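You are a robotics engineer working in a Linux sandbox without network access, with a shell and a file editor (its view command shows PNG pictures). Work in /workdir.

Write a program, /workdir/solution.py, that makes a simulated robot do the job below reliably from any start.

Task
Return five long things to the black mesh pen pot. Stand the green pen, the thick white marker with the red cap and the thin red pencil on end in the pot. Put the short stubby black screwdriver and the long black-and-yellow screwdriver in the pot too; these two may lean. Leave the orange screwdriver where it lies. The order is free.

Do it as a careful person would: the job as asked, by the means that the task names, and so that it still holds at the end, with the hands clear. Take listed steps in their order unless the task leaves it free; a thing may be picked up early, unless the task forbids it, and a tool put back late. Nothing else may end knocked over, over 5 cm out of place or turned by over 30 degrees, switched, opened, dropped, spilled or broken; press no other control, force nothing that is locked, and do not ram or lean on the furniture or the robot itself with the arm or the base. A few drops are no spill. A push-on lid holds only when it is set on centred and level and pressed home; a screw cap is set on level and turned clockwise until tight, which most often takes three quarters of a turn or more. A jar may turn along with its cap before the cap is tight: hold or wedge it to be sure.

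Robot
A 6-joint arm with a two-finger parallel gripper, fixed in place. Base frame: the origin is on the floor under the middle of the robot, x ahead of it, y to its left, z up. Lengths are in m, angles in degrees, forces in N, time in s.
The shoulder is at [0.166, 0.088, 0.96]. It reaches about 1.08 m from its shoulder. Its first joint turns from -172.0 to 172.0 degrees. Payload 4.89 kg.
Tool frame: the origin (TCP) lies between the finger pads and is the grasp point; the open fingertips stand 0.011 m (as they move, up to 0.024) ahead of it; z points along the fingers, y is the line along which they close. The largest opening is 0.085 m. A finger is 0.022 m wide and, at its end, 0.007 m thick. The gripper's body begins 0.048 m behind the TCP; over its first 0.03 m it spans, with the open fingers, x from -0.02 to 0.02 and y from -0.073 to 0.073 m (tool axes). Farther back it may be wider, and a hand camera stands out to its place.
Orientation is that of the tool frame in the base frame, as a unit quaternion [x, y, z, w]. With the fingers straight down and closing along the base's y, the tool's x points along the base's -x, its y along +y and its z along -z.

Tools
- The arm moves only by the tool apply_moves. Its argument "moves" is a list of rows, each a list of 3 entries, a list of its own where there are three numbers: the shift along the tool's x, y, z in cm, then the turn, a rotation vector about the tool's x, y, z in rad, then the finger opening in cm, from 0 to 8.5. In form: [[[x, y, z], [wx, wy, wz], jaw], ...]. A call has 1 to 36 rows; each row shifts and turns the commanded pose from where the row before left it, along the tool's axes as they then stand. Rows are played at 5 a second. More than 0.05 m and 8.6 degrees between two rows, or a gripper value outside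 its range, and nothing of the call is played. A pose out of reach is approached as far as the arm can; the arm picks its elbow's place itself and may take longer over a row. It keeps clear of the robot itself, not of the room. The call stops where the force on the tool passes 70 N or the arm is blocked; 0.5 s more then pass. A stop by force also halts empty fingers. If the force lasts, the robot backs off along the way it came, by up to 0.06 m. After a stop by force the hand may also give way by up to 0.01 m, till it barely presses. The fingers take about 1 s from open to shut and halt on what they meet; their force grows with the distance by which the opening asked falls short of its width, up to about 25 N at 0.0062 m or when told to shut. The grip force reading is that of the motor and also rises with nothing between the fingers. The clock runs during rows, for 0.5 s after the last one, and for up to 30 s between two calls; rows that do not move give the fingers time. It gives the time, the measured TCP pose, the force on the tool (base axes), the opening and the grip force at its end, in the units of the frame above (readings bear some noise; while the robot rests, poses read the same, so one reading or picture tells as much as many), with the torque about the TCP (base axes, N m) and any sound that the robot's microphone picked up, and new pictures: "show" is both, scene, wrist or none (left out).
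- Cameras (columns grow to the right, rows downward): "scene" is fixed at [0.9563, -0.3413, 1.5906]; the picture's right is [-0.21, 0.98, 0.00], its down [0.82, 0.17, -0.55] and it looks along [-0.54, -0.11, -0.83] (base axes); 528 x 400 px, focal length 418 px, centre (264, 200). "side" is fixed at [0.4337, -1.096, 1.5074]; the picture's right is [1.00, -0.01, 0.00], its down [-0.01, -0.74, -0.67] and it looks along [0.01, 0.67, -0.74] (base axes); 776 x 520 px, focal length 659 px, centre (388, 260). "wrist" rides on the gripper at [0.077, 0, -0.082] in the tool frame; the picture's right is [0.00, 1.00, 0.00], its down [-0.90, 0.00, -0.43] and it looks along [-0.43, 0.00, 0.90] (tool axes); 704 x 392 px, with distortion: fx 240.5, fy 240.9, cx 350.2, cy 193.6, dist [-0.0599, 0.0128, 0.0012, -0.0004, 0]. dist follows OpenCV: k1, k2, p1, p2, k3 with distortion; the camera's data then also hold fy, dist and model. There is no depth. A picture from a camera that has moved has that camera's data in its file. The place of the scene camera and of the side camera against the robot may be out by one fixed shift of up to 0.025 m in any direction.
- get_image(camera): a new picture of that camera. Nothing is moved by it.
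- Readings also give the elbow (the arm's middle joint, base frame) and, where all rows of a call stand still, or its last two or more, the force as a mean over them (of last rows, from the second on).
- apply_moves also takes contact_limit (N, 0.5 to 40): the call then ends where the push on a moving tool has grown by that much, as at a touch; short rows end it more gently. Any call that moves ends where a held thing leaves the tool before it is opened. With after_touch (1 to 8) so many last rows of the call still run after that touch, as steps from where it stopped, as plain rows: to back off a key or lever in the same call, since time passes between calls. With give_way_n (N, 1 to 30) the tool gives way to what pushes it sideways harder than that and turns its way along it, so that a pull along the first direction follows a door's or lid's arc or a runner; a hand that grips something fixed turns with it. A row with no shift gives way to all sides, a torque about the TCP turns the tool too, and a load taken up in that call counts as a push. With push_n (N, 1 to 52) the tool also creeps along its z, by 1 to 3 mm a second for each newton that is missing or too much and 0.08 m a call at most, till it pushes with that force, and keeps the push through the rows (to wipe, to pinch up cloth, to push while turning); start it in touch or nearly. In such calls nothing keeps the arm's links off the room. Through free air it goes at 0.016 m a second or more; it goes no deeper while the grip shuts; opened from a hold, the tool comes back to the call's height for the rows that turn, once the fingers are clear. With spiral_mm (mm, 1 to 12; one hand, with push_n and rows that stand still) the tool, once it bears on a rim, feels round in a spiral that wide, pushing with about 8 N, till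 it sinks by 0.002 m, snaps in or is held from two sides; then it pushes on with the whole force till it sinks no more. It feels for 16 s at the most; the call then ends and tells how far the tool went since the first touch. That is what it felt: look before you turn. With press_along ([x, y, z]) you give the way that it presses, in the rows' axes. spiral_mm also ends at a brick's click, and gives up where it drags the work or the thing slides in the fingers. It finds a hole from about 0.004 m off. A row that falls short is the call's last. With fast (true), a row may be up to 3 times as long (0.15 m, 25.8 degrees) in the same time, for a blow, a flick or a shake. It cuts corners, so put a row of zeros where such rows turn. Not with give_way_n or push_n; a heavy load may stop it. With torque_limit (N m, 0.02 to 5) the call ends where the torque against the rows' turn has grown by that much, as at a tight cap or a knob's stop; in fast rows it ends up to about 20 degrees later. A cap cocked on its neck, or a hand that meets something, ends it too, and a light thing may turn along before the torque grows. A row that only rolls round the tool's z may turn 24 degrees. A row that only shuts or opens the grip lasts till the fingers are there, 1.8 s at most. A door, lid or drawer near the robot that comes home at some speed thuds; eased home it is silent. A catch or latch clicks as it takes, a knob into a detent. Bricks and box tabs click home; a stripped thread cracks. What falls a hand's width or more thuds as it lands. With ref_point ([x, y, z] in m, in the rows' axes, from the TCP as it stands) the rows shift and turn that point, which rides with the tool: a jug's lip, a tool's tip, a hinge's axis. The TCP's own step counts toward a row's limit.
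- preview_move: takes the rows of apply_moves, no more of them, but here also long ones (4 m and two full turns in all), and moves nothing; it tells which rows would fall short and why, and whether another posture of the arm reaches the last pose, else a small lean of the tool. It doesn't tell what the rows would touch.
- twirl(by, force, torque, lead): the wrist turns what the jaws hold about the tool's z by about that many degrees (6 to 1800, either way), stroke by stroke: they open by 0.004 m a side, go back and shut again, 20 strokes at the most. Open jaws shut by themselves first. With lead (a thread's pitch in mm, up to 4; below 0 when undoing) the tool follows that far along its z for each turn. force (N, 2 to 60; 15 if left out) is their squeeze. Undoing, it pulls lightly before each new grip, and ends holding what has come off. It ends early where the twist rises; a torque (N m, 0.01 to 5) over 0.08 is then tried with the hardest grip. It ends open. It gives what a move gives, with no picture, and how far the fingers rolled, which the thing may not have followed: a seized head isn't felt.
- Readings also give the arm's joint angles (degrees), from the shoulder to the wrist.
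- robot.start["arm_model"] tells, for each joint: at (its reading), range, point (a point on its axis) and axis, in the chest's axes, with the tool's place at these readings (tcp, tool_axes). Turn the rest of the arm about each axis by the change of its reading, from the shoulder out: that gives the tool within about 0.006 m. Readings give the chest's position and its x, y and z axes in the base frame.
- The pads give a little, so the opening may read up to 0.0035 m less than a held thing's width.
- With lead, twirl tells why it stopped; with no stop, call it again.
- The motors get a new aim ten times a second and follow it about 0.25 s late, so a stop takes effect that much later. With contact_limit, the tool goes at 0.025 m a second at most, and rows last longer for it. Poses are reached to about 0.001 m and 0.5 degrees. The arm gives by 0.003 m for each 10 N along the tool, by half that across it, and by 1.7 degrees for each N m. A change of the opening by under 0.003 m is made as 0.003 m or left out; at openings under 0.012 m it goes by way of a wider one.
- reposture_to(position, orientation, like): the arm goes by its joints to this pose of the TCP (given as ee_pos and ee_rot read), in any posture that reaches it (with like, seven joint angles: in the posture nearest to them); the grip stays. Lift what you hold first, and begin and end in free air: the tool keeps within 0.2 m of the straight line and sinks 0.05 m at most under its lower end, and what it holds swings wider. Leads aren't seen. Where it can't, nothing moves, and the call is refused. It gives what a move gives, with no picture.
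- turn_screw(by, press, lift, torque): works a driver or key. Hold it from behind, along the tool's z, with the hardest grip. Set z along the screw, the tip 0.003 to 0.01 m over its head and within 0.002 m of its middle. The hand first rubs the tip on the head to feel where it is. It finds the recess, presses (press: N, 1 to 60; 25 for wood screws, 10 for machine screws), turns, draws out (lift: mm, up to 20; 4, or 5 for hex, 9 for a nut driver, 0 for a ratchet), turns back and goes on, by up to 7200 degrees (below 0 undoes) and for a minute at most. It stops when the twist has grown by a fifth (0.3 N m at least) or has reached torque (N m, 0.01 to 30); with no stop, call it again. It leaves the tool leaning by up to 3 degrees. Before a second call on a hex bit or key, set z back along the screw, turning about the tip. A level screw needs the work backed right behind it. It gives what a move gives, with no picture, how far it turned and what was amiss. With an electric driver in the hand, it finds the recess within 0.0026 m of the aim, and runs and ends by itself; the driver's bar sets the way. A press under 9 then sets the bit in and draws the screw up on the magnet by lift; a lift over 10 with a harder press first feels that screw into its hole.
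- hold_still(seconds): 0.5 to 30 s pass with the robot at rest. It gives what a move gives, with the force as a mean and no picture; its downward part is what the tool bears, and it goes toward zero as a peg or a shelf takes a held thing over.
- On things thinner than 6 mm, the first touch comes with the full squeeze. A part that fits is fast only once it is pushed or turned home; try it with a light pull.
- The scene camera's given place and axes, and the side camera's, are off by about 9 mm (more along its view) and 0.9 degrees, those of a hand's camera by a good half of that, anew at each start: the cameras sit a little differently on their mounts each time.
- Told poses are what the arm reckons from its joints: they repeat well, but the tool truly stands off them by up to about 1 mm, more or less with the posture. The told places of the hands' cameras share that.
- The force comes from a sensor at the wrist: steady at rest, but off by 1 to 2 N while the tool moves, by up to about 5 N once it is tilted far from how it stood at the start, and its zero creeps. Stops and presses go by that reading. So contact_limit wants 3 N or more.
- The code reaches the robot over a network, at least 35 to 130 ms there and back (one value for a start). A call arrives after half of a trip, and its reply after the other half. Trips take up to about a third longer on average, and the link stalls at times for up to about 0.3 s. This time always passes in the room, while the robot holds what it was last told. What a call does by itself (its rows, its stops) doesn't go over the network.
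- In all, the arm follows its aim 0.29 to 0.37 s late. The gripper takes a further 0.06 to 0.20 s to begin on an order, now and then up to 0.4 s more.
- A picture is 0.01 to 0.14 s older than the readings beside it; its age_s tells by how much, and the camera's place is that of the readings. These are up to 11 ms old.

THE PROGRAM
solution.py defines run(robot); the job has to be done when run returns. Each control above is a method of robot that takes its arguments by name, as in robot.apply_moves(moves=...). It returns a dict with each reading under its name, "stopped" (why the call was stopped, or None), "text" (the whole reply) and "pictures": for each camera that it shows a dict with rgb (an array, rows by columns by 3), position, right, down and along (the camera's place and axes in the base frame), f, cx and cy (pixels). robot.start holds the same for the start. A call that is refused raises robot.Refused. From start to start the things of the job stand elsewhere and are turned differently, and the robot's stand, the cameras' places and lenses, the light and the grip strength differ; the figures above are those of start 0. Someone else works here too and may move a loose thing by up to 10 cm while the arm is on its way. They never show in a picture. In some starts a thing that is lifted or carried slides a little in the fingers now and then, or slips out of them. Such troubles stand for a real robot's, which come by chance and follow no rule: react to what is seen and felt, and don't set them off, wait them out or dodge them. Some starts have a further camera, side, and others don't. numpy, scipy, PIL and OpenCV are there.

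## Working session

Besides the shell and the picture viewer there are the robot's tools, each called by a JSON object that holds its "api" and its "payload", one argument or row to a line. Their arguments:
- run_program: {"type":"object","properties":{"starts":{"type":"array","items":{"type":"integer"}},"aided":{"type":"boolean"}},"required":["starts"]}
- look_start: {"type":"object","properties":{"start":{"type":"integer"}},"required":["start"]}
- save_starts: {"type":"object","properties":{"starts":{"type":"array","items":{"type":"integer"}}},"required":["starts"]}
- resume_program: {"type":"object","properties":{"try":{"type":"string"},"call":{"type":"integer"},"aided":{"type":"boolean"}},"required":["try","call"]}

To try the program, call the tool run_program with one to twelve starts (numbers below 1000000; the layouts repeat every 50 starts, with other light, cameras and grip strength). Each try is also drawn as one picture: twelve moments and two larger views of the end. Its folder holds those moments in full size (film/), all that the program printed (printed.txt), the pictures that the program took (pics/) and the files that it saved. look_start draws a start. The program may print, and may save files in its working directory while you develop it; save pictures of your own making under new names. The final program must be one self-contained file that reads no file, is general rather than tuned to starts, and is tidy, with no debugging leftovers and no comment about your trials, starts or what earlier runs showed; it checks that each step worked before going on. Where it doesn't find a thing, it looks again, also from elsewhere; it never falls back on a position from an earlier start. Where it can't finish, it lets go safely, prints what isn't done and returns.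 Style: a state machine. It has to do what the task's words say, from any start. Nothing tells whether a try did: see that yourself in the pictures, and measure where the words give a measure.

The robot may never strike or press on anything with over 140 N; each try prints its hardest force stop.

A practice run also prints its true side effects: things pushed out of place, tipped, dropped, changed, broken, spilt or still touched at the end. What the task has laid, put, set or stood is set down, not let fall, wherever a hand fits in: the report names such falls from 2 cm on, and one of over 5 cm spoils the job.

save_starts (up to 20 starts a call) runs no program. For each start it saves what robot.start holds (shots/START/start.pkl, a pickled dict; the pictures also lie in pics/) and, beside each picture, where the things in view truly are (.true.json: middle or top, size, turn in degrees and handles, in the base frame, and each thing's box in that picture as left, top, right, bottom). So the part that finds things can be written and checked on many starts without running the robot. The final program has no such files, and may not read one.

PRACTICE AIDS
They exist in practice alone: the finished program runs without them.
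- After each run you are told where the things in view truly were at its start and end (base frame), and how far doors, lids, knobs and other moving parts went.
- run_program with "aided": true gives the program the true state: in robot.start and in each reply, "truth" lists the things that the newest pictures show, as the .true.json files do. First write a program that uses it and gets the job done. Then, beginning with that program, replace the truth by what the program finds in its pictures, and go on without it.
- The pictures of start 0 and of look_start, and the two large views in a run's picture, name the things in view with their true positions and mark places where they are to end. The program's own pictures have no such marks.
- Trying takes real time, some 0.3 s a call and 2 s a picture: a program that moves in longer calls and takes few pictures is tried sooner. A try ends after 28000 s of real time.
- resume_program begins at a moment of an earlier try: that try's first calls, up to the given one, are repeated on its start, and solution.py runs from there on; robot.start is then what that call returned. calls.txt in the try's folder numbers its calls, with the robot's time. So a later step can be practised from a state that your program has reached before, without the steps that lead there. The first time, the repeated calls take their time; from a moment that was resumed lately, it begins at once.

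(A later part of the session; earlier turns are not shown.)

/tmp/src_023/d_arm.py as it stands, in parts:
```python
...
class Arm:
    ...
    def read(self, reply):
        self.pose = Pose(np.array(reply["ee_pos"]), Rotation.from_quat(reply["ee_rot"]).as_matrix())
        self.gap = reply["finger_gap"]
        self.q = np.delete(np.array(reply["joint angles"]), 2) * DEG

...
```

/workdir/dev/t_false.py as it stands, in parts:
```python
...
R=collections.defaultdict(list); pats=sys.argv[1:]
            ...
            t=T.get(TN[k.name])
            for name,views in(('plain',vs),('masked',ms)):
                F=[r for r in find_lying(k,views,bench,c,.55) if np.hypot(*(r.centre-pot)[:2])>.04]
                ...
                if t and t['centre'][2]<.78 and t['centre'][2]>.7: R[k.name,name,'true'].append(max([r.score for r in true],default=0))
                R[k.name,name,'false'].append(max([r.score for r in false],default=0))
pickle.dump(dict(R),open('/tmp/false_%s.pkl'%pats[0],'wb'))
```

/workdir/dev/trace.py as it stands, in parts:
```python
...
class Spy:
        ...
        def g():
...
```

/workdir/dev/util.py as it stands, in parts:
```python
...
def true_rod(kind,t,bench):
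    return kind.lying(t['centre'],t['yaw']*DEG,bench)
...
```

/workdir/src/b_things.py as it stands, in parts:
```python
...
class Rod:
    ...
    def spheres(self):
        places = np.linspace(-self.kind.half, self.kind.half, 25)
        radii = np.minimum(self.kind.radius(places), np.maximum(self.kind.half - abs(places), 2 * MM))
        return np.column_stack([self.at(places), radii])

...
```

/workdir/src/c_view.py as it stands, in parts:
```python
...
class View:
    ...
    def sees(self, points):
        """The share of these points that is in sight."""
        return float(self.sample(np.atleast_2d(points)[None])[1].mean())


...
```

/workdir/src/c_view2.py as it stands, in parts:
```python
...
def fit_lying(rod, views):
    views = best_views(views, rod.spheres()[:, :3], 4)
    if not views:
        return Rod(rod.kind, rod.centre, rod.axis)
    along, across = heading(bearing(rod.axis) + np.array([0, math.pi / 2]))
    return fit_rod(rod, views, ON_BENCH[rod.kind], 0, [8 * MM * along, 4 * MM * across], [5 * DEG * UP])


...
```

```bash
cd /workdir; python3 - <<'E'
s=open('dev/t_false.py').read()
s=s.replace("                R[k.name,name,'false'].append(","""                if name=='masked' and t and .7<t['centre'][2]<.78 and max([r.score for r in true],default=0)<.5: print('LOW',run,g[0]['state'],g[-1]['n'],k.name,t['centre'],[round(r.score,2) for r in true][:1],'at truth %.2f'%fit_lying(true_rod(k,t,bench),views).score,'sees',max(round(v.sees(true_rod(k,t,bench).spheres()[:,:3]),1) for v in views))
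                if name=='masked' and k.bands and false and false[0].score>.36: print('FALSE',run,g[0]['state'],g[-1]['n'],k.name,round(false[0].score,2),(false[0].centre-pot).round(2)[:2],'potted',k.name in g[-1]['potted'])
                R[k.name,name,'false'].append(""").replace("(('plain',vs),('masked',ms))","(('masked',ms),)").replace("pickle.dump(dict(R)","#")
open('dev/t_false2.py','w').write(s)
E
(python3 dev/t_false2.py 020 021 >/tmp/f0 &  python3 dev/t_false2.py 022 023 > /tmp/f1; wait); cat /tmp/f0 /tmp/f1 | sort | cut -c1-130
```

```text
FALSE 020_start51 survey 20 marker 0.39 [-0.05 -0.18] potted False
FALSE 020_start54 search 246 marker 0.38 [-0.11 -0.19] potted True
FALSE 020_start54 search 345 marker 0.49 [-0.12 -0.19] potted True
FALSE 020_start54 survey 20 marker 0.36 [-0.03 -0.22] potted False
FALSE 020_start55 survey 20 pencil 0.4 [-0.12 -0.17] potted False
FALSE 020_start56 survey 20 marker 0.45 [-0.06 -0.17] potted False
FALSE 020_start57 search 124 marker 0.51 [-0.19 -0.14] potted True
FALSE 020_start57 survey 20 long screwdriver 0.38 [-0.1  -0.17] potted False
FALSE 020_start57 survey 20 marker 0.43 [-0.15 -0.18] potted False
FALSE 021_start61 survey 20 marker 0.55 [-0.17 -0.15] potted False
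FALSE 021_start62 survey 20 marker 0.4 [-0.25 -0.17] potted False
FALSE 021_start67 survey 20 marker 0.49 [-0.08 -0.15] potted False
FALSE 022_start73 search 116 marker 0.46 [-0.24 -0.14] potted False
FALSE 022_start75 survey 20 marker 0.41 [-0.05 -0.18] potted False
FALSE 023_start78 survey 20 pencil 0.38 [-0.22 -0.06] potted False
LOW 020_start53 search 142 long screwdriver [0.535, 0.35, 0.765] [] at truth 0.72 sees 1.0
LOW 020_start53 search 142 pen [0.343, 0.724, 0.755] [] at truth 0.67 sees 1.0
LOW 020_start53 search 142 pencil [0.382, 0.557, 0.754] [] at truth 0.83 sees 1.0
LOW 020_start53 search 233 long screwdriver [0.535, 0.35, 0.765] [] at truth 0.75 sees 1.0
LOW 020_start53 search 233 pencil [0.382, 0.557, 0.754] [] at truth 0.83 sees 1.0
LOW 020_start53 survey 20 long screwdriver [0.535, 0.35, 0.765] [] at truth 0.73 sees 1.0
LOW 020_start53 survey 20 marker [0.423, 0.429, 0.759] [] at truth 0.87 sees 1.0
LOW 020_start53 survey 20 pen [0.343, 0.724, 0.755] [] at truth 0.65 sees 1.0
LOW 020_start53 survey 20 pencil [0.382, 0.557, 0.754] [] at truth 0.74 sees 1.0
LOW 020_start53 survey 20 stubby screwdriver [0.647, 0.387, 0.766] [] at truth 0.65 sees 1.0
LOW 020_start54 survey 20 long screwdriver [0.3, -0.585, 0.765] [0.49] at truth 0.49 sees 1.0
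LOW 020_start54 survey 20 stubby screwdriver [0.566, -0.453, 0.766] [] at truth 0.66 sees 1.0
LOW 021_start59 survey 20 long screwdriver [0.605, 0.363, 0.765] [] at truth 0.75 sees 1.0
LOW 021_start59 survey 20 marker [0.412, 0.653, 0.759] [] at truth 0.72 sees 1.0
LOW 021_start59 survey 20 pen [0.388, 0.862, 0.755] [] at truth 0.60 sees 1.0
LOW 021_start59 survey 20 pencil [0.292, 0.461, 0.754] [] at truth 0.81 sees 1.0
LOW 021_start59 survey 20 stubby screwdriver [0.646, 0.606, 0.766] [] at truth 0.63 sees 1.0
LOW 021_start60 survey 20 long screwdriver [0.535, 0.35, 0.765] [] at truth 0.65 sees 1.0
LOW 021_start60 survey 20 marker [0.266, 0.663, 0.759] [] at truth 0.82 sees 1.0
LOW 021_start60 survey 20 pen [0.33, 0.794, 0.755] [] at truth 0.63 sees 1.0
LOW 021_start60 survey 20 pencil [0.569, 0.566, 0.754] [] at truth 0.63 sees 1.0
LOW 021_start60 survey 20 stubby screwdriver [0.434, 0.486, 0.766] [] at truth 0.69 sees 1.0
LOW 021_start64 survey 20 long screwdriver [0.535, 0.3, 0.765] [] at truth 0.67 sees 1.0
LOW 021_start64 survey 20 marker [0.338, 0.617, 0.759] [] at truth 0.82 sees 1.0
LOW 021_start64 survey 20 pen [0.404, 0.791, 0.755] [] at truth 0.67 sees 1.0
LOW 021_start64 survey 20 pencil [0.435, 0.445, 0.754] [] at truth 0.79 sees 1.0
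LOW 021_start64 survey 20 stubby screwdriver [0.307, 0.334, 0.766] [] at truth 0.73 sees 1.0
LOW 021_start65 survey 20 long screwdriver [0.535, 0.25, 0.765] [] at truth 0.73 sees 1.0
LOW 021_start65 survey 20 marker [0.459, 0.647, 0.759] [] at truth 0.77 sees 1.0
LOW 021_start65 survey 20 pen [0.441, 0.879, 0.755] [] at truth 0.60 sees 1.0
LOW 021_start65 survey 20 pencil [0.4, 0.373, 0.754] [] at truth 0.87 sees 1.0
LOW 021_start65 survey 20 stubby screwdriver [0.398, 0.151, 0.766] [] at truth 0.74 sees 1.0
LOW 021_start67 survey 20 long screwdriver [0.467, -0.655, 0.765] [0.48] at truth 0.48 sees 1.0
LOW 022_start70 survey 20 long screwdriver [0.499, 0.255, 0.765] [] at truth 0.68 sees 1.0
LOW 022_start70 survey 20 marker [0.313, 0.585, 0.759] [] at truth 0.86 sees 1.0
LOW 022_start70 survey 20 pen [0.31, 0.757, 0.755] [] at truth 0.69 sees 1.0
LOW 022_start70 survey 20 pencil [0.457, 0.435, 0.754] [] at truth 0.78 sees 1.0
LOW 022_start70 survey 20 stubby screwdriver [0.289, 0.275, 0.766] [] at truth 0.76 sees 1.0
LOW 022_start74 search 194 long screwdriver [0.473, -0.834, 0.765] [0.45] at truth 0.45 sees 1.0
LOW 022_start74 search 242 long screwdriver [0.473, -0.834, 0.765] [0.46] at truth 0.46 sees 1.0
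LOW 022_start75 survey 20 long screwdriver [0.39, -0.597, 0.765] [0.49] at truth 0.49 sees 1.0
LOW 022_start77 search 126 stubby screwdriver [0.471, -0.476, 0.767] [] at truth 0.50 sees 1.0
LOW 022_start77 search 70 stubby screwdriver [0.471, -0.476, 0.767] [] at truth 0.40 sees 1.0
LOW 023_start73 search 125 stubby screwdriver [0.291, -0.711, 0.762] [] at truth 0.35 sees 1.0
LOW 023_start73 search 223 stubby screwdriver [0.291, -0.711, 0.762] [] at truth 0.37 sees 1.0
LOW 023_start79 survey 20 long screwdriver [0.64, 0.329, 0.765] [] at truth 0.67 sees 1.0
LOW 023_start79 survey 20 marker [0.286, 0.666, 0.759] [] at truth 0.85 sees 1.0
LOW 023_start79 survey 20 pen [0.345, 0.809, 0.755] [] at truth 0.59 sees 1.0
LOW 023_start79 survey 20 pencil [0.436, 0.32, 0.754] [] at truth 0.79 sees 1.0
LOW 023_start79 survey 20 stubby screwdriver [0.433, 0.181, 0.766] [] at truth 0.68 sees 1.0
LOW 023_start83 survey 20 long screwdriver [0.283, -0.671, 0.765] [0.5] at truth 0.50 sees 1.0
```

```bash
cd /workdir && ls && wc -l src/*.py && cat dev/mk.sh && cat src/g_eyes.py
```

```text
dev
pics
runs
shots
solution.py
src
start0
   79 src/a_head.py
  102 src/b_things.py
   36 src/b_things2.py
  144 src/c_view.py
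  247 src/c_view2.py
  132 src/c_view3.py
  125 src/d_arm.py
  149 src/e_room.py
  215 src/f_plan.py
  126 src/g_eyes.py
  393 src/h_job.py
 1748 total
cd /workdir; cat src/*.py dev/trace.py > solution.py; python3 -c "import ast;ast.parse(open('/workdir/solution.py').read())"
# ---------------------------------------------------------------- looking about

THING_SEEN = 0.44
PLAINLY_SEEN = 0.52
STILL_SEEN = 0.38
HELD_SEEN = 0.28
POTTED_SEEN = {STUBBY: 0.25, MARKER: 0.3, PEN: 0.18, PENCIL: 0.26, DRIVER: 0.22}
POT_SEEN = 0.28
POT_GLIMPSED = 0.2
NEARBY = STRAY + 0.04


class Eyes:
    """Takes pictures with the hand camera, and keeps the room up to date from them."""

    def __init__(self, robot, arm, room):
        self.robot, self.arm, self.room = robot, arm, room
        self.lens = arm.pose.local(robot.start["pictures"]["wrist"]["position"])
        self.mount = np.zeros(6)
        self.latest = None  # view, with nothing masked but the hand
        self.first_views = []
        self.before = {}  # the first views with a thing masked, once it is known where it lay

    def snap(self):
        """A picture from where the hand is, with what it holds masked."""
        arm, picture = self.arm, self.robot.get_image(camera="wrist")["pictures"]["wrist"]
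        self.latest = View(picture, arm.pose, arm.gap).mount(self.mount)
        return self.latest if arm.held is None else self.latest.without(arm.held.moved(arm.pose))

    def swing_to(self, pose):
        goal = self.arm.kin.joints(pose)
        if goal is None:
            raise Trouble("a pose is out of reach")
        self.arm.follow(self.room.swing(self.arm.q, goal, self.arm.load()))

    def look(self, target, distance, twist=0, slant=0):
        """Views (one, or none if the arm can't get there) of a spot, along a bearing and slope given in degrees."""
        outward = bearing(target - self.arm.kin.base)
        for tilt, share in itertools.product(np.arange(slant, 56, 10) * DEG, (1, 0.5, 0)):
            ahead = heading(outward + share * twist * DEG)
            sight = math.sin(tilt) * ahead - math.cos(tilt) * UP
            R = axes_from(sight, -ahead - math.tan(tilt) * UP) @ turn([0, 8 * DEG, 0])
            pose = Pose(target - distance * sight - R @ self.lens, R)
            pose = pose.shifted(max(0, -self.room.headroom(place_spheres(self.arm.load(), pose))) * UP)
            if self.room.arm_fits(pose):
                with contextlib.suppress(FellShort):
                    self.swing_to(pose)
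                return [self.snap()]
        return []

    def look_round(self, centre, radius, count, distance=0.36, slant=0):
        """Views of spots on a circle."""
        first = bearing(centre - self.arm.kin.base) + math.pi / count
        spots = centre + radius * heading(first + np.arange(count) * math.tau / count)
        return [view for i, spot in enumerate(spots) for view in self.look(spot, distance, (-45, 45)[i % 2], slant)]

    def from_afar(self, kinds):
        """Rough places of these coloured things, and the bench's middle, from the fixed cameras."""
        views = [View(self.robot.get_image(camera=name)["pictures"][name])
                 for name in self.robot.start["pictures"] if name != "wrist"]
        aim = views[0].on_level(np.array([[0.0, 0.0, 1.0]]), self.room.bench)[0]
        places = []
        for kind in kinds:
            fits = [rod for view in views for rod in find_lying(kind, [view], self.room.bench, aim, 0.6)[:1]]
            places += [rod.centre for rod in sorted(fits, key=lambda rod: -rod.score)[:1] if rod.score > THING_SEEN]
        return places, aim

    def locate(self, kind, views, around, radius, least=THING_SEEN):
        """Look for a lying thing in these views. Returns whether it was found."""
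        room = self.room
        others = [rod for other, rod in room.lying.items() if other is not kind]
        company = [rod.centre for other, rod in room.last_seen.items() if other is not kind] + [around]

        def worth(rod):
            if math.dist(rod.centre, room.centre) > JOB_RADIUS or room.pot_gap(rod.spheres()) < -8 * MM:
                return 0
            shared = max(map(rod.overlap, others), default=0)
            there_before = max(fit_lying(rod, self.before.get(kind, [])).score - 0.2, 0)
            lonely = 0 if kind.bands else max(min(math.dist(rod.centre, spot) for spot in company) - 0.25, 0)
            return rod.score - 0.35 * shared - there_before - 0.5 * lonely - 0.1 * room.doubts(rod)

        rods = [rod for rod in find_lying(kind, views, room.bench, around, radius) if rod.score > least]
        worths = [worth(rod) for rod in rods]
        if max(worths, default=0) <= least:
            return False
        room.note_lying(rods[np.argmax(worths)])
        return True

    def note_taken(self, rod):
        """A thing has been taken from here, so whatever else looked like it at first is something else."""
        self.before[rod.kind] = [view.without(rod) for view in self.before.get(rod.kind, self.first_views)]

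    def track(self, rod, views):
        """Find a lying thing again, where it was or nearby. Returns whether it was found."""
        again = fit_lying(rod, views)
        found = self.locate(rod.kind, views, rod.centre, NEARBY)
        if again.apart(rod) < 0.012 and again.score > (self.room.lying[rod.kind].score - 0.05 if found else STILL_SEEN):
            self.room.note_lying(again)
            return True
        return found

    def track_potted(self, views):
        """Find how the things in the pot stand, the thick ones first. Returns those that don't show."""
        potted = self.room.potted
        for kind in filter(potted.get, (DRIVER, MARKER, PENCIL, PEN, STUBBY)):
            if kind is not STUBBY or len(potted) == 1 or potted[kind].score == 0:  # later it is hidden by the rest
                potted[kind] = fit_potted(potted[kind], views, self.room.pot)
            if kind in (DRIVER, MARKER):
                views = [view.without(potted[kind]) for view in views]
        return {kind for kind, rod in potted.items() if rod.score < POTTED_SEEN[kind]}

    def locate_pot(self, views, around, radius):
        place, score = find_pot(views, self.room.bench, around, radius)
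        unmoved = self.room.pot is not None and math.dist(place, self.room.pot) < 0.01
        self.room.pot_found = score > (POT_GLIMPSED if unmoved else POT_SEEN)
        if self.room.pot_found:
            self.room.note_pot(place)
        return self.room.pot_found

    def pot_strayed(self):
        """Whether a picture from where the hand is shows that the pot has left its place."""
        view, pot = self.snap(), self.room.pot
        nudges = level_grid((-4 * MM,) * 2, (5 * MM,) * 2, 0, 2 * MM).reshape(-1, 3)
        return view.sees(pot + RING_POINTS) > 0.3 and pot_score([view], pot + nudges, FINE).max() < POT_GLIMPSED
```

```bash
cd /workdir && cat src/h_job.py
```

```text
# ---------------------------------------------------------------- the job

MAX_TRIES = 24
MAX_REGRIPS = 4
MAX_PROBES = 2  # times that a thing is lowered into the pot before it is taken anew
MAX_TROUBLES = 60
MAX_LEAN = 20 * DEG
FIRST_LOOKS, FURTHER_LOOKS = ((-60, 40), (0, 5), (60, 40)), ((100, 35), (0, 45), (-100, 35))  # bearings and slopes


class Job:
    """The state machine. Each state is a method that returns the next state, or None at the end."""

    def __init__(self, robot):
        self.robot = robot
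        self.arm = Arm(robot)
        self.room = Room(self.arm.kin)
        self.eyes = Eyes(robot, self.arm, self.room)
        self.kind = self.grip = self.slot = self.laid = None
        self.tries = dict.fromkeys(KINDS, 0)
        self.regrips = {kind: [] for kind in KINDS}  # poses at which it was tried to take a thing out of the pot
        self.troubles = self.probes = 0
        self.unchecked = False  # the pot has been worked in since the last look into it
        self.unsure = set()  # things that should be in the pot, but may be on the bench
        self.put_off = set()  # things that wait till another has been taken
        self.in_the_way = []  # things that have to come out of the pot again, the last one first
        self.missed = []  # grips that have come up empty
        self.blocked = []  # feet in the pot, from its middle, that didn't reach the bottom

    def run(self):
        state = self.choose
        while state is not None:
            try:
                state = state()
            except (Trouble, self.robot.Refused) as trouble:
                print(f"{state.__name__}: {trouble}")
                self.troubles += 1
                state = self.recover if self.troubles < MAX_TROUBLES + 5 else None
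        self.report()

    def report(self):
        for kind in KINDS:
            if kind not in self.room.potted:
                print(f"Not done: the {kind.name} is not in the pot.")
            elif self.room.potted[kind].score < POTTED_SEEN[kind]:
                print(f"Not sure: the {kind.name} went into the pot, but shows neither there nor on the bench.")
            elif self.leans(kind):
                print(f"Not done: the {kind.name} leans by {self.room.potted[kind].lean() / DEG:.0f} degrees.")

    def leans(self, kind):
        rod = self.room.potted[kind]
        return kind in STANDING and rod.score > POTTED_SEEN[kind] and rod.lean() > MAX_LEAN

    def wanted(self, kind):
        if kind in self.room.potted:
            return self.leans(kind) and len(self.regrips[kind]) < MAX_REGRIPS and self.tries[kind] < MAX_TRIES // 2
        return self.tries[kind] < MAX_TRIES

    def choose(self):
        """Decide what comes next."""
        room, holding = self.room, self.arm.held is not None
        if self.troubles >= MAX_TROUBLES:
            return self.put_back if holding else None
        if room.centre is None:
            return self.survey
        if not room.pot_found:
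            return self.search_pot
        if holding:
            return self.carry if self.grip.potting else self.put_back
        if self.unchecked:
            return self.verify
        if self.unsure:
            self.kind = self.unsure.pop()
            return self.search
        self.in_the_way = [kind for kind in self.in_the_way if kind in room.potted]
        if self.in_the_way:
            self.kind = self.in_the_way.pop()
            return self.make_room
        todo = list(filter(self.wanted, KINDS))
        if not todo:
            return None
        if self.put_off.issuperset(todo):
            self.put_off.clear()
        self.kind = next(kind for kind in todo if kind not in self.put_off)
        self.tries[self.kind] += 1
        if self.kind in room.potted:
            return self.straighten
        return self.approach if self.kind in room.lying else self.search

    # -------- finding

    def survey(self):
        """Look the bench over, calibrate the hand camera on its mottled top, and find the pot and the things."""
        room, eyes = self.room, self.eyes
        places, aim = eyes.from_afar([kind for kind in KINDS if kind.bands])
        centre = (np.min(places, axis=0) + np.max(places, axis=0)) / 2 if len(places) > 2 else aim
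        centre[2] = room.bench
        views = eyes.look_round(centre, 0.25, 6)
        for twist, slant in ((-80, 30), (0, 0), (80, 30)):
            views += eyes.look(centre, 0.3, twist, slant)
        eyes.mount, room.bench = calibrate(views, room.bench)
        eyes.first_views, room.centre = views, np.append(centre[:2], room.bench)
        eyes.locate_pot(views, centre, 0.52)
        for kind in reversed(KINDS):
            eyes.locate(kind, views, centre, JOB_RADIUS)
        return self.choose

    def sweeps(self, hints):
        """Ever wider looks: yields the views, and the middle and radius of what they show."""
        centre, look_round = self.room.centre, self.eyes.look_round
        for spot in hints:
            spot = np.append(spot[:2], self.room.bench)
            if math.dist(spot, centre) < JOB_RADIUS:
                yield look_round(spot, 0.06, 2, 0.32), spot, 0.3
        yield look_round(centre, 0.25, 7), centre, JOB_RADIUS
        yield look_round(centre, 0.3, 9, 0.3, 15), centre, JOB_RADIUS

    def search_pot(self):
        hints = [] if self.room.pot is None else [self.room.pot]
        if not any(self.eyes.locate_pot(*sweep) for sweep in self.sweeps(hints)):
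            print("The pen pot is nowhere to be seen.")
            self.troubles = MAX_TROUBLES
        return self.choose

    def search(self):
        """Look for the thing on the bench. If it seems to be in the pot, it has to show more plainly here."""
        kind, room = self.kind, self.room
        inside = room.potted.get(kind)
        least = max(THING_SEEN, inside.score + 0.15) if inside else THING_SEEN
        last = inside or room.last_seen.get(kind)
        hints = ([last.centre] if last else []) + (self.eyes.from_afar([kind])[0] if kind.bands else [])
        for views, spot, radius in self.sweeps(hints):
            for other in [rod for rod in room.lying.values() if math.dist(rod.centre, spot) < radius]:
                self.eyes.track(other, views)  # a falling thing may have knocked it aside
            if self.eyes.locate(kind, views, spot, radius, least):
                room.potted.pop(kind, None)
                return self.choose if inside else self.approach
        return self.choose if inside else self.search_in_pot

    def search_in_pot(self):
        """The thing isn't on the bench; it may have fallen into the pot."""
        kind, room = self.kind, self.room
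        views = self.look_into_pot(FIRST_LOOKS, max(room.pot_top() - room.bench, 2 * kind.half))
        inside = max((fit_potted(Rod(kind, room.pot + kind.half * UP, way * UP), views, room.pot) for way in (1, -1)),
                     key=lambda rod: rod.score)
        if inside.score > POTTED_SEEN[kind] + 0.1:
            room.potted[kind], self.unchecked = inside, True
        else:
            print(f"The {kind.name} is nowhere to be seen.")
            self.tries[kind] += 2
            self.put_off.add(kind)
            room.lookalikes[kind].clear()
        return self.choose

    # -------- taking

    def plan_grip(self):
        """Choose a grip for the pot if there is one, else one to lay the thing better. Returns its pose, or None."""
        room, rod = self.room, self.room.lying[self.kind]
        grips = sorted(potting_grips(self.kind) + moving_grips(self.kind),
                       key=lambda grip: (sum(grip.like(other) for other in self.missed) // 2, not grip.potting))
        for margin, grip in itertools.product((5 * MM, 0), grips):
            if grip.fits(room, rod, margin):
                self.grip, self.laid = grip, None if grip.potting else plan_lay(room, rod, grip)
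                if grip.potting or self.laid:
                    return grip.pose(rod, room.bench)
        return None

    def nudge(self):
        """Push a thing that can't be taken as it lies, once it has plainly shown there twice."""
        arm, room, rod = self.arm, self.room, self.room.lying[self.kind]
        again = room.doubts(rod) > 0
        stroke = plan_nudge(room, rod) if again and rod.score > PLAINLY_SEEN else None
        room.doubt(self.kind)
        if stroke is None:
            if again:
                self.put_off.add(self.kind)
            raise Trouble(f"there is no way to take the {self.kind.name}")
        first, last = stroke
        arm.opening = 0
        self.eyes.swing_to(room.above(first, arm.load()))
        if not arm.straight(first, touch=4):
            arm.straight(last, 4 * MM, touch=5)
            arm.straight(arm.pose.towards(first, 0.15))
        self.draw_out()
        return self.choose

    def approach(self):
        """Come down over the thing in two steps, finding it anew at each."""
        arm, room, kind = self.arm, self.room, self.kind
        pose = self.plan_grip()
        if pose is None:
            return self.nudge
        arm.opening = self.grip.opening
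        self.eyes.swing_to(room.above(pose, arm.load()))
        for rise in (HOVER, 0):
            if not self.eyes.track(room.lying[kind], [self.eyes.snap()]):
                room.doubt(kind)
                raise Trouble(f"the {kind.name} is not where it was seen")
            pose = self.grip.pose(room.lying[kind], room.bench)
            over = Pose(np.append(pose.p[:2], arm.pose.p[2]), pose.R)
            distance, angle = arm.pose.apart(over)
            if distance > 0.015 or angle > 12 * DEG or not self.grip.fits(room, room.lying[kind], 0):
                return self.recover
            arm.straight(over)
            if rise and arm.straight(pose.shifted(rise * UP), touch=6):
                self.missed.append(self.grip)
                raise Trouble("the hand met something on its way down")
        return self.take

    def take(self):
        """Feel for the bench with the fingertips, shut them just above it and lift."""
        arm, room, kind = self.arm, self.room, self.kind
        rod = room.lying[kind]
        pose = self.grip.pose(rod, room.bench)
        self.missed.append(self.grip)
        rise = 0
        if arm.straight(pose.shifted(6 * MM * UP), touch=5) or arm.straight(pose.shifted(-6 * MM * UP), MM, touch=3):
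            rise = max(arm.pose.p[2] + 1.5 * MM - pose.p[2], -BENCH_DOUBT)
        if rise > self.grip.width / 2 + BENCH_DOUBT and len(self.missed) < 4:
            raise Trouble(f"the fingers met something beside the {kind.name}")
        arm.straight(pose.shifted(rise * UP))
        room.doubt(kind)
        self.shut_on(rod.seen_from(pose.shifted(max(rise - BENCH_DOUBT, 0) * UP)))
        self.eyes.note_taken(rod)
        if not self.grip.potting:
            arm.straight(room.above(arm.pose, arm.load(), 0))
            return self.lay
        arm.straight(plan_lift(room, arm.pose, arm.load(), kind))
        return self.carry

    def straighten(self):
        """Draw out a thing that leans too far, to stand it anew."""
        self.put_off.add(self.kind)
        self.take_from_pot()
        return self.carry

    def make_room(self):
        """Draw out a thing that keeps an earlier one from going in, to lay it on the bench."""
        self.take_from_pot()
        self.grip.potting = False
        return self.put_back

    def take_from_pot(self):
        arm, room, rod = self.arm, self.room, self.room.potted[self.kind]
        plan = plan_regrip(room, rod, self.regrips[self.kind])
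        if plan is None:
            raise Trouble(f"there is no way to take the {self.kind.name} where it stands")
        self.grip, pose = plan
        self.regrips[self.kind].append(pose)
        arm.opening, self.unchecked = self.grip.opening, True
        self.eyes.swing_to(room.above(backed_off(pose), arm.load()))
        if arm.straight(backed_off(pose), touch=4) or arm.straight(pose, touch=3):
            raise Trouble("the hand met something on its way in")
        self.shut_on(rod.seen_from(pose))
        del room.potted[self.kind]
        self.blocked.clear()
        arm.straight(drawn_along(pose, rod), 0.01)
        self.draw_out()

    def shut_on(self, seen):
        """Shut the fingers on a thing that was seen here in the tool frame; they bring it to their middle."""
        self.arm.set_opening(0)
        if not self.gripping():
            raise Trouble(f"the fingers missed the {self.kind.name}")
        self.arm.held = Rod(self.kind, seen.centre * [1, 0, 1], unit(seen.axis * [1, 0, 1]))
        self.probes = 0
        for record in (self.room.lookalikes[self.kind], self.missed, self.put_off):
            record.clear()

    def gripping(self):
        return max(2 * MM, self.grip.width / 2 - 2 * MM) < self.arm.gap < self.grip.width + 6 * MM

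    def draw_out(self):
        """Go straight up, as far as the arm can; a swing rises on by itself."""
        with contextlib.suppress(FellShort):
            self.arm.straight(self.room.above(self.arm.pose, self.arm.load()))

    def let_go(self):
        gap = self.arm.gap
        for spare in (4 * MM, 10 * MM):
            self.arm.set_opening(gap + spare)
        self.arm.held = None

    # -------- setting down

    def put_back(self):
        room = self.room
        home = room.first_seen.setdefault(self.kind, self.kind.lying(room.centre, 0, room.bench))
        self.laid = plan_lay(room, home, self.grip) or room.last_seen.get(self.kind, home)
        return self.lay

    def lay(self):
        """Set the held thing down on the bench."""
        arm, room, laid = self.arm, self.room, self.laid
        pose = self.grip.pose(laid, room.bench)
        self.eyes.swing_to(room.above(pose, arm.load(), 0))
        if not arm.straight(pose.shifted(0.008 * UP), touch=5):
            arm.straight(pose.shifted(-0.012 * UP), MM, touch=3)
        arm.straight(arm.pose.shifted(MM * UP))
        self.let_go()
        room.note_lying(laid)
        self.draw_out()
        return self.choose

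    def carry(self):
        """Bring the thing near the pot, see where the pot is and how the thing is held, and choose a slot for it."""
        arm, room, kind = self.arm, self.room, self.kind
        aside = heading(bearing(room.pot - arm.kin.base) + math.pi / 2)
        aside *= math.copysign(0.07, aside @ (room.centre - room.pot))
        if not self.eyes.locate_pot(self.eyes.look(room.pot + aside, 0.3, 0, 15), room.pot, NEARBY):
            raise Trouble("the pot doesn't show where it was")
        arm.held = fit_held(arm.held, self.eyes.latest)
        if arm.held.score < HELD_SEEN and self.tries[kind] < MAX_TRIES // 2:
            print(f"The {kind.name} doesn't show in the fingers as it should.")
            return self.put_back
        self.slot = plan_slot(room, arm.held, self.grip, arm.gap, self.blocked) if self.probes < MAX_PROBES else None
        if self.slot is None:
            print(f"The {kind.name} doesn't go into the pot like this.")
            self.in_the_way = list(KINDS[KINDS.index(kind) + 1:])
            return self.put_back
        return self.insert

    def slot_pose(self, height):
        return self.slot.pose(self.room.pot, self.arm.held, self.grip.end, height)

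    def insert(self):
        """Lower the thing till its foot meets the pot's bottom, once the pot has shown to be still there."""
        arm, room, eyes = self.arm, self.room, self.eyes
        self.blocked.append(self.slot.radius * heading(self.slot.angle))
        self.probes += 1
        self.unchecked = True
        eyes.swing_to(room.above(self.slot_pose(0.04), arm.load()))
        if not arm.straight(self.slot_pose(POT_HEIGHT + 0.012), touch=5) and not eyes.pot_strayed():
            if not arm.follow([self.slot_pose(height) for height in np.linspace(0.102, 0.006, 15)], touch=4):
                arm.straight(self.slot_pose(-0.028), MM, touch=3)
            foot = arm.held.moved(arm.pose).at(self.grip.end * self.kind.half)
            if foot[2] - room.bench - POT_FLOOR < 0.012:
                return self.release
        raise Trouble(f"the {self.kind.name} didn't get to the bottom of the pot")

    def release(self):
        arm, room = self.arm, self.room
        arm.straight(arm.pose.shifted(0.7 * MM * UP))
        room.potted[self.kind] = Rod(self.kind, arm.held.centre, arm.held.axis).moved(arm.pose)
        self.blocked.clear()
        self.let_go()
        arm.straight(backed_off(arm.pose), 0.01)
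        self.draw_out()
        return self.verify

    # -------- checking

    def look_into_pot(self, looks, height):
        """Views into the pot from above things of this height."""
        views = [view for look in looks for view in self.eyes.look(self.room.pot + 0.07 * UP, height + 0.1, *look)]
        if not views:
            raise Trouble("the arm can't get a look into the pot")
        return views

    def verify(self):
        """Look into the pot from several sides. What doesn't show there will be looked for on the bench."""
        room, views = self.room, []
        for looks in (FIRST_LOOKS, FURTHER_LOOKS):
            views += self.look_into_pot(looks, room.pot_top() - room.bench)
            if not self.eyes.locate_pot(views, room.pot, NEARBY):
                raise Trouble("the pot doesn't show where it was")
            hidden = self.eyes.track_potted(views)
            if not hidden and not any(map(self.leans, room.potted)):
                break
        self.unsure |= hidden
        self.unchecked = False
        return self.choose

    def recover(self):
        """Get the hand clear after a step went wrong."""
        arm, room = self.arm, self.room
        if arm.held is not None:
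            arm.set_opening(0)
            if not self.gripping():
                if room.note_lost(arm.held.moved(arm.pose)):
                    self.unchecked = True
                    self.unsure.add(self.kind)
                arm.held = None
        if arm.held is None and arm.opening == 0:
            arm.set_opening(arm.gap + FINGER_ROOM)
        if room.headroom(place_spheres(arm.load(), arm.pose)) < 0:
            self.draw_out()
        return self.choose


def run(robot):
    Job(robot).run()
```

```bash
cd /workdir && cat src/a_head.py src/b_things.py src/b_things2.py src/c_view.py
```

```text
"""Return five long things to the mesh pen pot.

Each thing is taken near one end with the hand tilted along it, swung upright,
lowered into its own part of the pot till it touches the bottom, and let go.
All places come from the cameras: the things are modelled as bodies of
revolution with coloured bands, and the pot as two wire rings.

Lengths are in metres and angles in radians unless a name says otherwise.
"""
import contextlib
import copy
import itertools
import math
from dataclasses import dataclass

import cv2
import numpy as np
from scipy.optimize import least_squares
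from scipy.spatial.transform import Rotation

MM = 0.001
DEG = math.pi / 180
UP = np.array([0.0, 0.0, 1.0])


# ---------------------------------------------------------------- geometry

def unit(v):
    v = np.asarray(v, float)
    return v / np.maximum(np.linalg.norm(v, axis=-1, keepdims=True), 1e-12)


def heading(angle):
    """Level unit vector(s) at this angle from the base's x axis."""
    angle = np.asarray(angle, float)
    return np.stack([np.cos(angle), np.sin(angle), np.zeros_like(angle)], -1)


def bearing(v):
    return math.atan2(v[1], v[0])


def turn(rotvec):
    return Rotation.from_rotvec(rotvec).as_matrix()


def turn_between(a, b):
    """Rotation vector, in the axes of a, that takes orientation a to b."""
    return Rotation.from_matrix(a.T @ b).as_rotvec()


def axes_from(z, x):
    """Orientation with this z axis and an x axis as near as can be to x."""
    z = unit(z)
    x = unit(x - z * (x @ z))
    return np.column_stack([x, np.cross(z, x), z])


@dataclass
class Pose:
    p: np.ndarray
    R: np.ndarray

    def apply(self, points):
        return np.asarray(points) @ self.R.T + self.p

    def local(self, points):
        return (np.asarray(points) - self.p) @ self.R

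    def shifted(self, shift):
        return Pose(self.p + shift, self.R)

    def towards(self, other, share):
        return Pose(self.p + share * (other.p - self.p), self.R @ turn(share * turn_between(self.R, other.R)))

    def apart(self, other):
        return np.linalg.norm(other.p - self.p), np.linalg.norm(turn_between(self.R, other.R))


# ---------------------------------------------------------------- the things

LIGHT, RED, GREEN, YELLOW, TINT, WARM = range(6)

BENCH_HEIGHT = 0.75  # nominal; measured at the start
BENCH_DOUBT = 3 * MM
POT_HEIGHT = 0.098
POT_RADIUS = 0.040
POT_BORE = 0.0375
POT_FLOOR = 0.003


@dataclass(frozen=True)
class Kind:
    """A long thing. Its figures are in mm and degrees; places run along its axis from its middle."""
    name: str
    outline: tuple  # (place, radius)
    bands: tuple  # (from, to, colour)
    rest: float  # height of its middle when it lies
    pitch: float  # slope of its axis when it lies
    balance: float  # place to hold it at when it is only moved
    grips: tuple  # (end that goes into the pot first, place of the fingertips)
    slants: tuple  # slopes of the fingers as they take it, best first
    slot: tuple  # its foot in the pot: distance from the middle, and bearing as seen from the robot

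    @property
    def half(self):
        return self.outline[-1][0] * MM

    def radius(self, place):
        return np.interp(np.asarray(place) / MM, *zip(*self.outline)) * MM

    def lying_axis(self, angle):
        return math.cos(self.pitch * DEG) * heading(angle) + math.sin(self.pitch * DEG) * UP

    def lying(self, spot, angle, bench):
        return Rod(self, np.array([spot[0], spot[1], bench + self.rest * MM]), self.lying_axis(angle))


STUBBY = Kind("stubby screwdriver",
              outline=((-47.5, 11), (-44, 15.3), (-38, 17.2), (-22, 16.7), (-8, 13), (0, 13.6), (3.9, 10), (4, 3),
                       (41, 3), (47.5, 1)),
              bands=(),
              rest=14.5, pitch=-8.5, balance=-26, grips=((-1, 27),), slants=(35, 40, 30), slot=(17.5, 18))
MARKER = Kind("marker",
              outline=((-67.5, 8.5), (18, 8.7), (20, 9.3), (62, 9.2), (67.5, 5)),
              bands=((-67.5, -62, RED), (-62, 18, LIGHT), (20, 67, RED)),
              rest=9.2, pitch=0, balance=0, grips=((-1, 44),), slants=(45, 55, 65), slot=(22, -78))
PEN = Kind("pen",
           outline=((-71, 2.4), (-64.1, 2.4), (-64, 4), (-60, 5), (54, 4.8), (71, 0.8)),
           bands=((-64, -14, GREEN), (-12, 19, GREEN)),
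           rest=5.0, pitch=0, balance=0, grips=((-1, 40), (1, -42)), slants=(45, 55, 65), slot=(14, -135))
PENCIL = Kind("pencil",
              outline=((-87, 3.6), (71, 3.9), (87, 0.8)),
              bands=((-87, -78, LIGHT), (-65.5, 71, RED), (72.5, 84, LIGHT)),
              rest=3.8, pitch=0, balance=0, grips=((-1, 50), (1, -50)), slants=(45, 55, 65), slot=(16, 118))
DRIVER = Kind("long screwdriver",
              outline=((-109, 7), (-105, 13), (-97, 16.5), (-52, 16), (-26, 12.6), (-8, 13.6), (-0.6, 9), (-0.5, 2.6),
                       (109, 2.6)),
              bands=((-109, -91.5, YELLOW), (-25.5, -0.5, YELLOW)),
              rest=12.8, pitch=-3.3, balance=-45, grips=((1, -52),), slants=(45, 55, 65, 75), slot=(10, 175))
KINDS = (STUBBY, MARKER, PEN, PENCIL, DRIVER)  # shortest first, so the hand always works above the rest
STANDING = (MARKER, PEN, PENCIL)


@dataclass
class Rod:
    """Where a long thing is, and how well the pictures bore that out."""
    kind: Kind
    centre: np.ndarray
    axis: np.ndarray
    score: float = 0.0

    def at(self, place):
        return self.centre + np.asarray(place)[..., None] * self.axis

    def spheres(self):
        places = np.linspace(-self.kind.half, self.kind.half, 25)
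        radii = np.minimum(self.kind.radius(places), np.maximum(self.kind.half - abs(places), 2 * MM))
        return np.column_stack([self.at(places), radii])

    def moved(self, pose):
        return Rod(self.kind, pose.apply(self.centre), pose.R @ self.axis, self.score)

    def seen_from(self, pose):
        return Rod(self.kind, pose.local(self.centre), self.axis @ pose.R, self.score)

    def apart(self, other):
        """The larger of the distances between their like ends."""
        ends = np.array([-1, 1]) * self.kind.half
        return float(np.linalg.norm(self.at(ends) - other.at(ends), axis=1).max())

    def overlap(self, other):
        """The share of its body that, seen from above, lies within the other."""
        mine, theirs = self.spheres(), other.spheres()
        off = np.linalg.norm(mine[:, None, :2] - theirs[:, :2], axis=2) - theirs[:, 3]
        return float(np.average(off.min(axis=1) < 3 * MM, weights=mine[:, 3]))

    def lean(self):
        return math.acos(min(abs(self.axis[2]), 1))


# ---------------------------------------------------------------- the hand

FINGER_HALF_WIDTH = 0.011
WIDE_OPEN = 0.085


def fingertip_reach(gap):
    """How far the fingertips stand ahead of the TCP; they move on an arc."""
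    return math.sqrt(0.0575 ** 2 - (gap / 2 - 0.0057) ** 2) - 0.0333


def hand_spheres(gap):
    """Fingers, gripper body and camera as rows of (x, y, z, radius) in the tool frame."""
    tip, half = fingertip_reach(gap), gap / 2
    finger = [(0.007, half + 0.004, tip - back, 0.004) for back in (0.004, 0.011, 0.018, 0.026)]
    finger += [(0.007, half + out, tip - back, 0.0065)
               for out, back in ((0.008, 0.032), (0.016, 0.041), (0.025, 0.051))]
    finger += [(0.012, half + 0.007, tip - 0.047, 0.008), (0.006, half / 2 + 0.041, -0.048, 0.012),
               (0.006, 0.058, -0.068, 0.014), (0.006, 0.05, -0.088, 0.016), (0.008, 0.02, -0.06, 0.014)]
    rows = [(sx * x, sy * y, z, r) for x, y, z, r in finger for sx in (-1, 1) for sy in (-1, 1)]
    rows += [(0, 0, -0.1, 0.042), (0, 0, -0.135, 0.045), (0.08, 0, -0.09, 0.026), (0.055, 0, -0.105, 0.02)]
    return np.array(rows)


def hand_outline(gap, tool):
    """Corner points of convex solids that hold the parts of the hand in the hand camera's sight."""
    tip, half = fingertip_reach(gap), gap / 2
    parts = [[(0.0125, half - 0.001, tip + 0.002), (0.0125, half + 0.011, tip + 0.002),
              (0.0125, half - 0.001, tip - 0.04), (0.0125, half + 0.016, tip - 0.04)],
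             [(0.016, half - 0.001, tip - 0.033), (0.016, half + 0.033, tip - 0.041),
              (0.022, half - 0.001, tip - 0.05), (0.022, 0.004, -0.075), (0.022, 0.078, -0.062)],
             [(0.03, 0, -0.062), (0.03, 0.045, -0.062), (0.03, 0, -0.075), (0.03, 0.045, -0.075)]]
    return [tool.apply([(sx * x, sy * y, z) for x, y, z in part for sx in (-1, 1)])
            for part in parts for sy in (-1, 1)]


# ---------------------------------------------------------------- pictures

FINE = 1.2  # pixels either side of an edge at which a finished fit is judged


def colour_maps(rgb):
    """Per pixel: log brightness, how red, green and yellow it is, how coloured at all, and how warm a grey."""
    image = cv2.GaussianBlur(rgb.astype(np.float32), (0, 0), 0.7)
    r, g, b = cv2.split(image)
    top = image.max(axis=2) + 15
    yellow = np.minimum(r, g) - b + np.clip(np.minimum(r, g) - 200, 0, 25)  # in strong light it bleaches
    colours = [r - g - np.maximum(g - b, 0), g - np.maximum(r, b), np.minimum(yellow, 2.2 * yellow - 3.4 * abs(r - g)),
               0.8 * top - 12 - image.min(axis=2)]
    warmth = cv2.GaussianBlur(np.log((r + 12) / (b + 12)), (0, 0), 0.8)
    return cv2.merge([np.log(image.mean(axis=2) + 12)] + [np.maximum(c / top - 0.04, 0) for c in colours] + [warmth])


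class View:
    """One picture, with its camera. For the hand camera, tool and gap say how the hand stood."""

    def __init__(self, picture, tool=None, gap=None):
        self.told = Pose(np.array(picture["position"]),
                         np.column_stack([picture["right"], picture["down"], picture["along"]]))
        self.camera = self.told
        self.tool = tool
        self.focal = np.array([picture["f"], picture.get("fy", picture["f"])])
        self.middle = np.array([picture["cx"], picture["cy"]])
        self.dist = np.array(picture.get("dist", np.zeros(5)), float)
        self.maps = colour_maps(picture["rgb"])
        self.clear = np.zeros(self.maps.shape[:2], np.float32)
        self.clear[2:-2, 2:-2] = 1
        if tool is not None:
            self.cover(hand_outline(gap, tool))

    def mount(self, error):
        """Correct the camera's told place by a shift and a turn along its own axes."""
        self.camera = Pose(self.told.apply(error[:3]), self.told.R @ turn(error[3:6]))
        return self

    def cover(self, solids):
        """Mark what these convex solids hide."""
        for corners in solids:
            pixels = self.project(corners)
            pixels = pixels[pixels[:, 0] > -900].astype(np.int32)
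            if len(pixels):
                cv2.fillConvexPoly(self.clear, cv2.convexHull(pixels), 0)

    def without(self, *rods, solids=()):
        """This view with these things and convex solids masked."""
        view = copy.copy(self)
        view.clear = self.clear.copy()
        view.cover(solids)
        for balls in map(Rod.spheres, rods):
            rings = balls[:, None, :3] + (balls[:, None, 3:] + MM) * heading(np.arange(8) * 45 * DEG) @ self.camera.R.T
            view.cover(np.concatenate([rings[:-1], rings[1:]], axis=1))
        return view

    def project(self, points):
        local = self.camera.local(points).astype(np.float32)
        depth = np.maximum(local[..., 2], 1e-4)
        x, y = local[..., 0] / depth, local[..., 1] / depth
        k1, k2, p1, p2, k3 = self.dist.tolist()
        r2 = np.minimum(x * x + y * y, 9)
        radial = 1 + r2 * (k1 + r2 * (k2 + r2 * k3))
        pixels = np.stack([x * radial + 2 * p1 * x * y + p2 * (r2 + 2 * x * x),
                           y * radial + 2 * p2 * x * y + p1 * (r2 + 2 * y * y)], -1)
        pixels = (pixels * self.focal + self.middle).astype(np.float32)
        pixels[r2 >= 9] = -1000
        return pixels

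    def rays(self, pixels):
        """Directions, in the camera's axes, that these pixels look along."""
        matrix = np.array([[self.focal[0], 0, self.middle[0]], [0, self.focal[1], self.middle[1]], [0, 0, 1]])
        flat = cv2.undistortPointsIter(np.asarray(pixels, float).reshape(-1, 1, 2), matrix, self.dist, None, None,
                                       (cv2.TERM_CRITERIA_COUNT, 20, 0))[:, 0]
        return np.column_stack([flat, np.ones(len(flat))])

    def on_level(self, rays, height):
        rays = rays @ self.camera.R.T
        return self.camera.p + rays * ((height - self.camera.p[2]) / np.minimum(rays[:, 2:], -0.05))

    def sample(self, points):
        """The colour maps at a two-dimensional array of points, and whether each is in sight."""
        pixels = self.project(points)
        return (cv2.remap(self.maps, pixels, None, cv2.INTER_LINEAR, borderMode=cv2.BORDER_REPLICATE),
                cv2.remap(self.clear, pixels, None, cv2.INTER_NEAREST))

    def sample_round(self, centres, axes, points):
        """The same for points given round each of many axes: along it, towards the camera and sideways."""
        side = unit(np.cross(axes, self.camera.p - centres))
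        return self.sample(centres[:, None] + points @ np.stack([axes, np.cross(side, axes), side], axis=1))

    def pixel_size(self, point):
        return np.linalg.norm(point - self.camera.p, axis=-1) / self.focal[0]

    def sees(self, points):
        """The share of these points that is in sight."""
        return float(self.sample(np.atleast_2d(points)[None])[1].mean())


def level_grid(low, high, height, cell):
    x, y = np.meshgrid(np.arange(low[0], high[0], cell), np.arange(low[1], high[1], cell))
    return np.stack([x, y, np.full_like(x, height)], -1)


def best_views(views, points, count):
    """The views that show these points best: near, from above and unhidden."""
    middle = np.mean(points, axis=0)

    def worth(view):
        steep = max(unit(view.camera.p - middle)[2], 0.3)
        return view.sees(points) ** 2 * steep / view.pixel_size(middle)

    return [view for view in sorted(views, key=worth, reverse=True)[:count] if view.sees(points) > 0.3]


def soft(x, scale):
    return x / np.sqrt(x * x + scale * scale)


def peaks(scores, count, apart):
    """Cells of the highest scores, no two within so many cells."""
    scores, found = scores.copy(), []
    for _ in range(count):
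        row, column = np.unravel_index(np.argmax(scores), scores.shape)
        found.append((row, column))
        cv2.circle(scores, (int(column), int(row)), apart, -1.0, -1)
    return found


def climb(score, size, tries=160):
    """Cross-entropy search, from a spread of 1 round zero. score takes rows of offsets and a reach in pixels."""
    random = np.random.default_rng(0)
    mean, root = np.zeros(size), np.eye(size)
    best = mean
    for reach in (3, 3, 3, 2, 2, 1.5, FINE, FINE, FINE):
        draws = mean + random.standard_normal((tries, size)) @ root.T
        draws[0], draws[1] = mean, best
        order = np.argsort(-score(draws, reach))[:tries // 8]
        best, mean = draws[order[0]], draws[order].mean(axis=0)
        root = np.linalg.cholesky(np.cov(draws[order].T) + 0.15 * root @ root.T)
    return best
```

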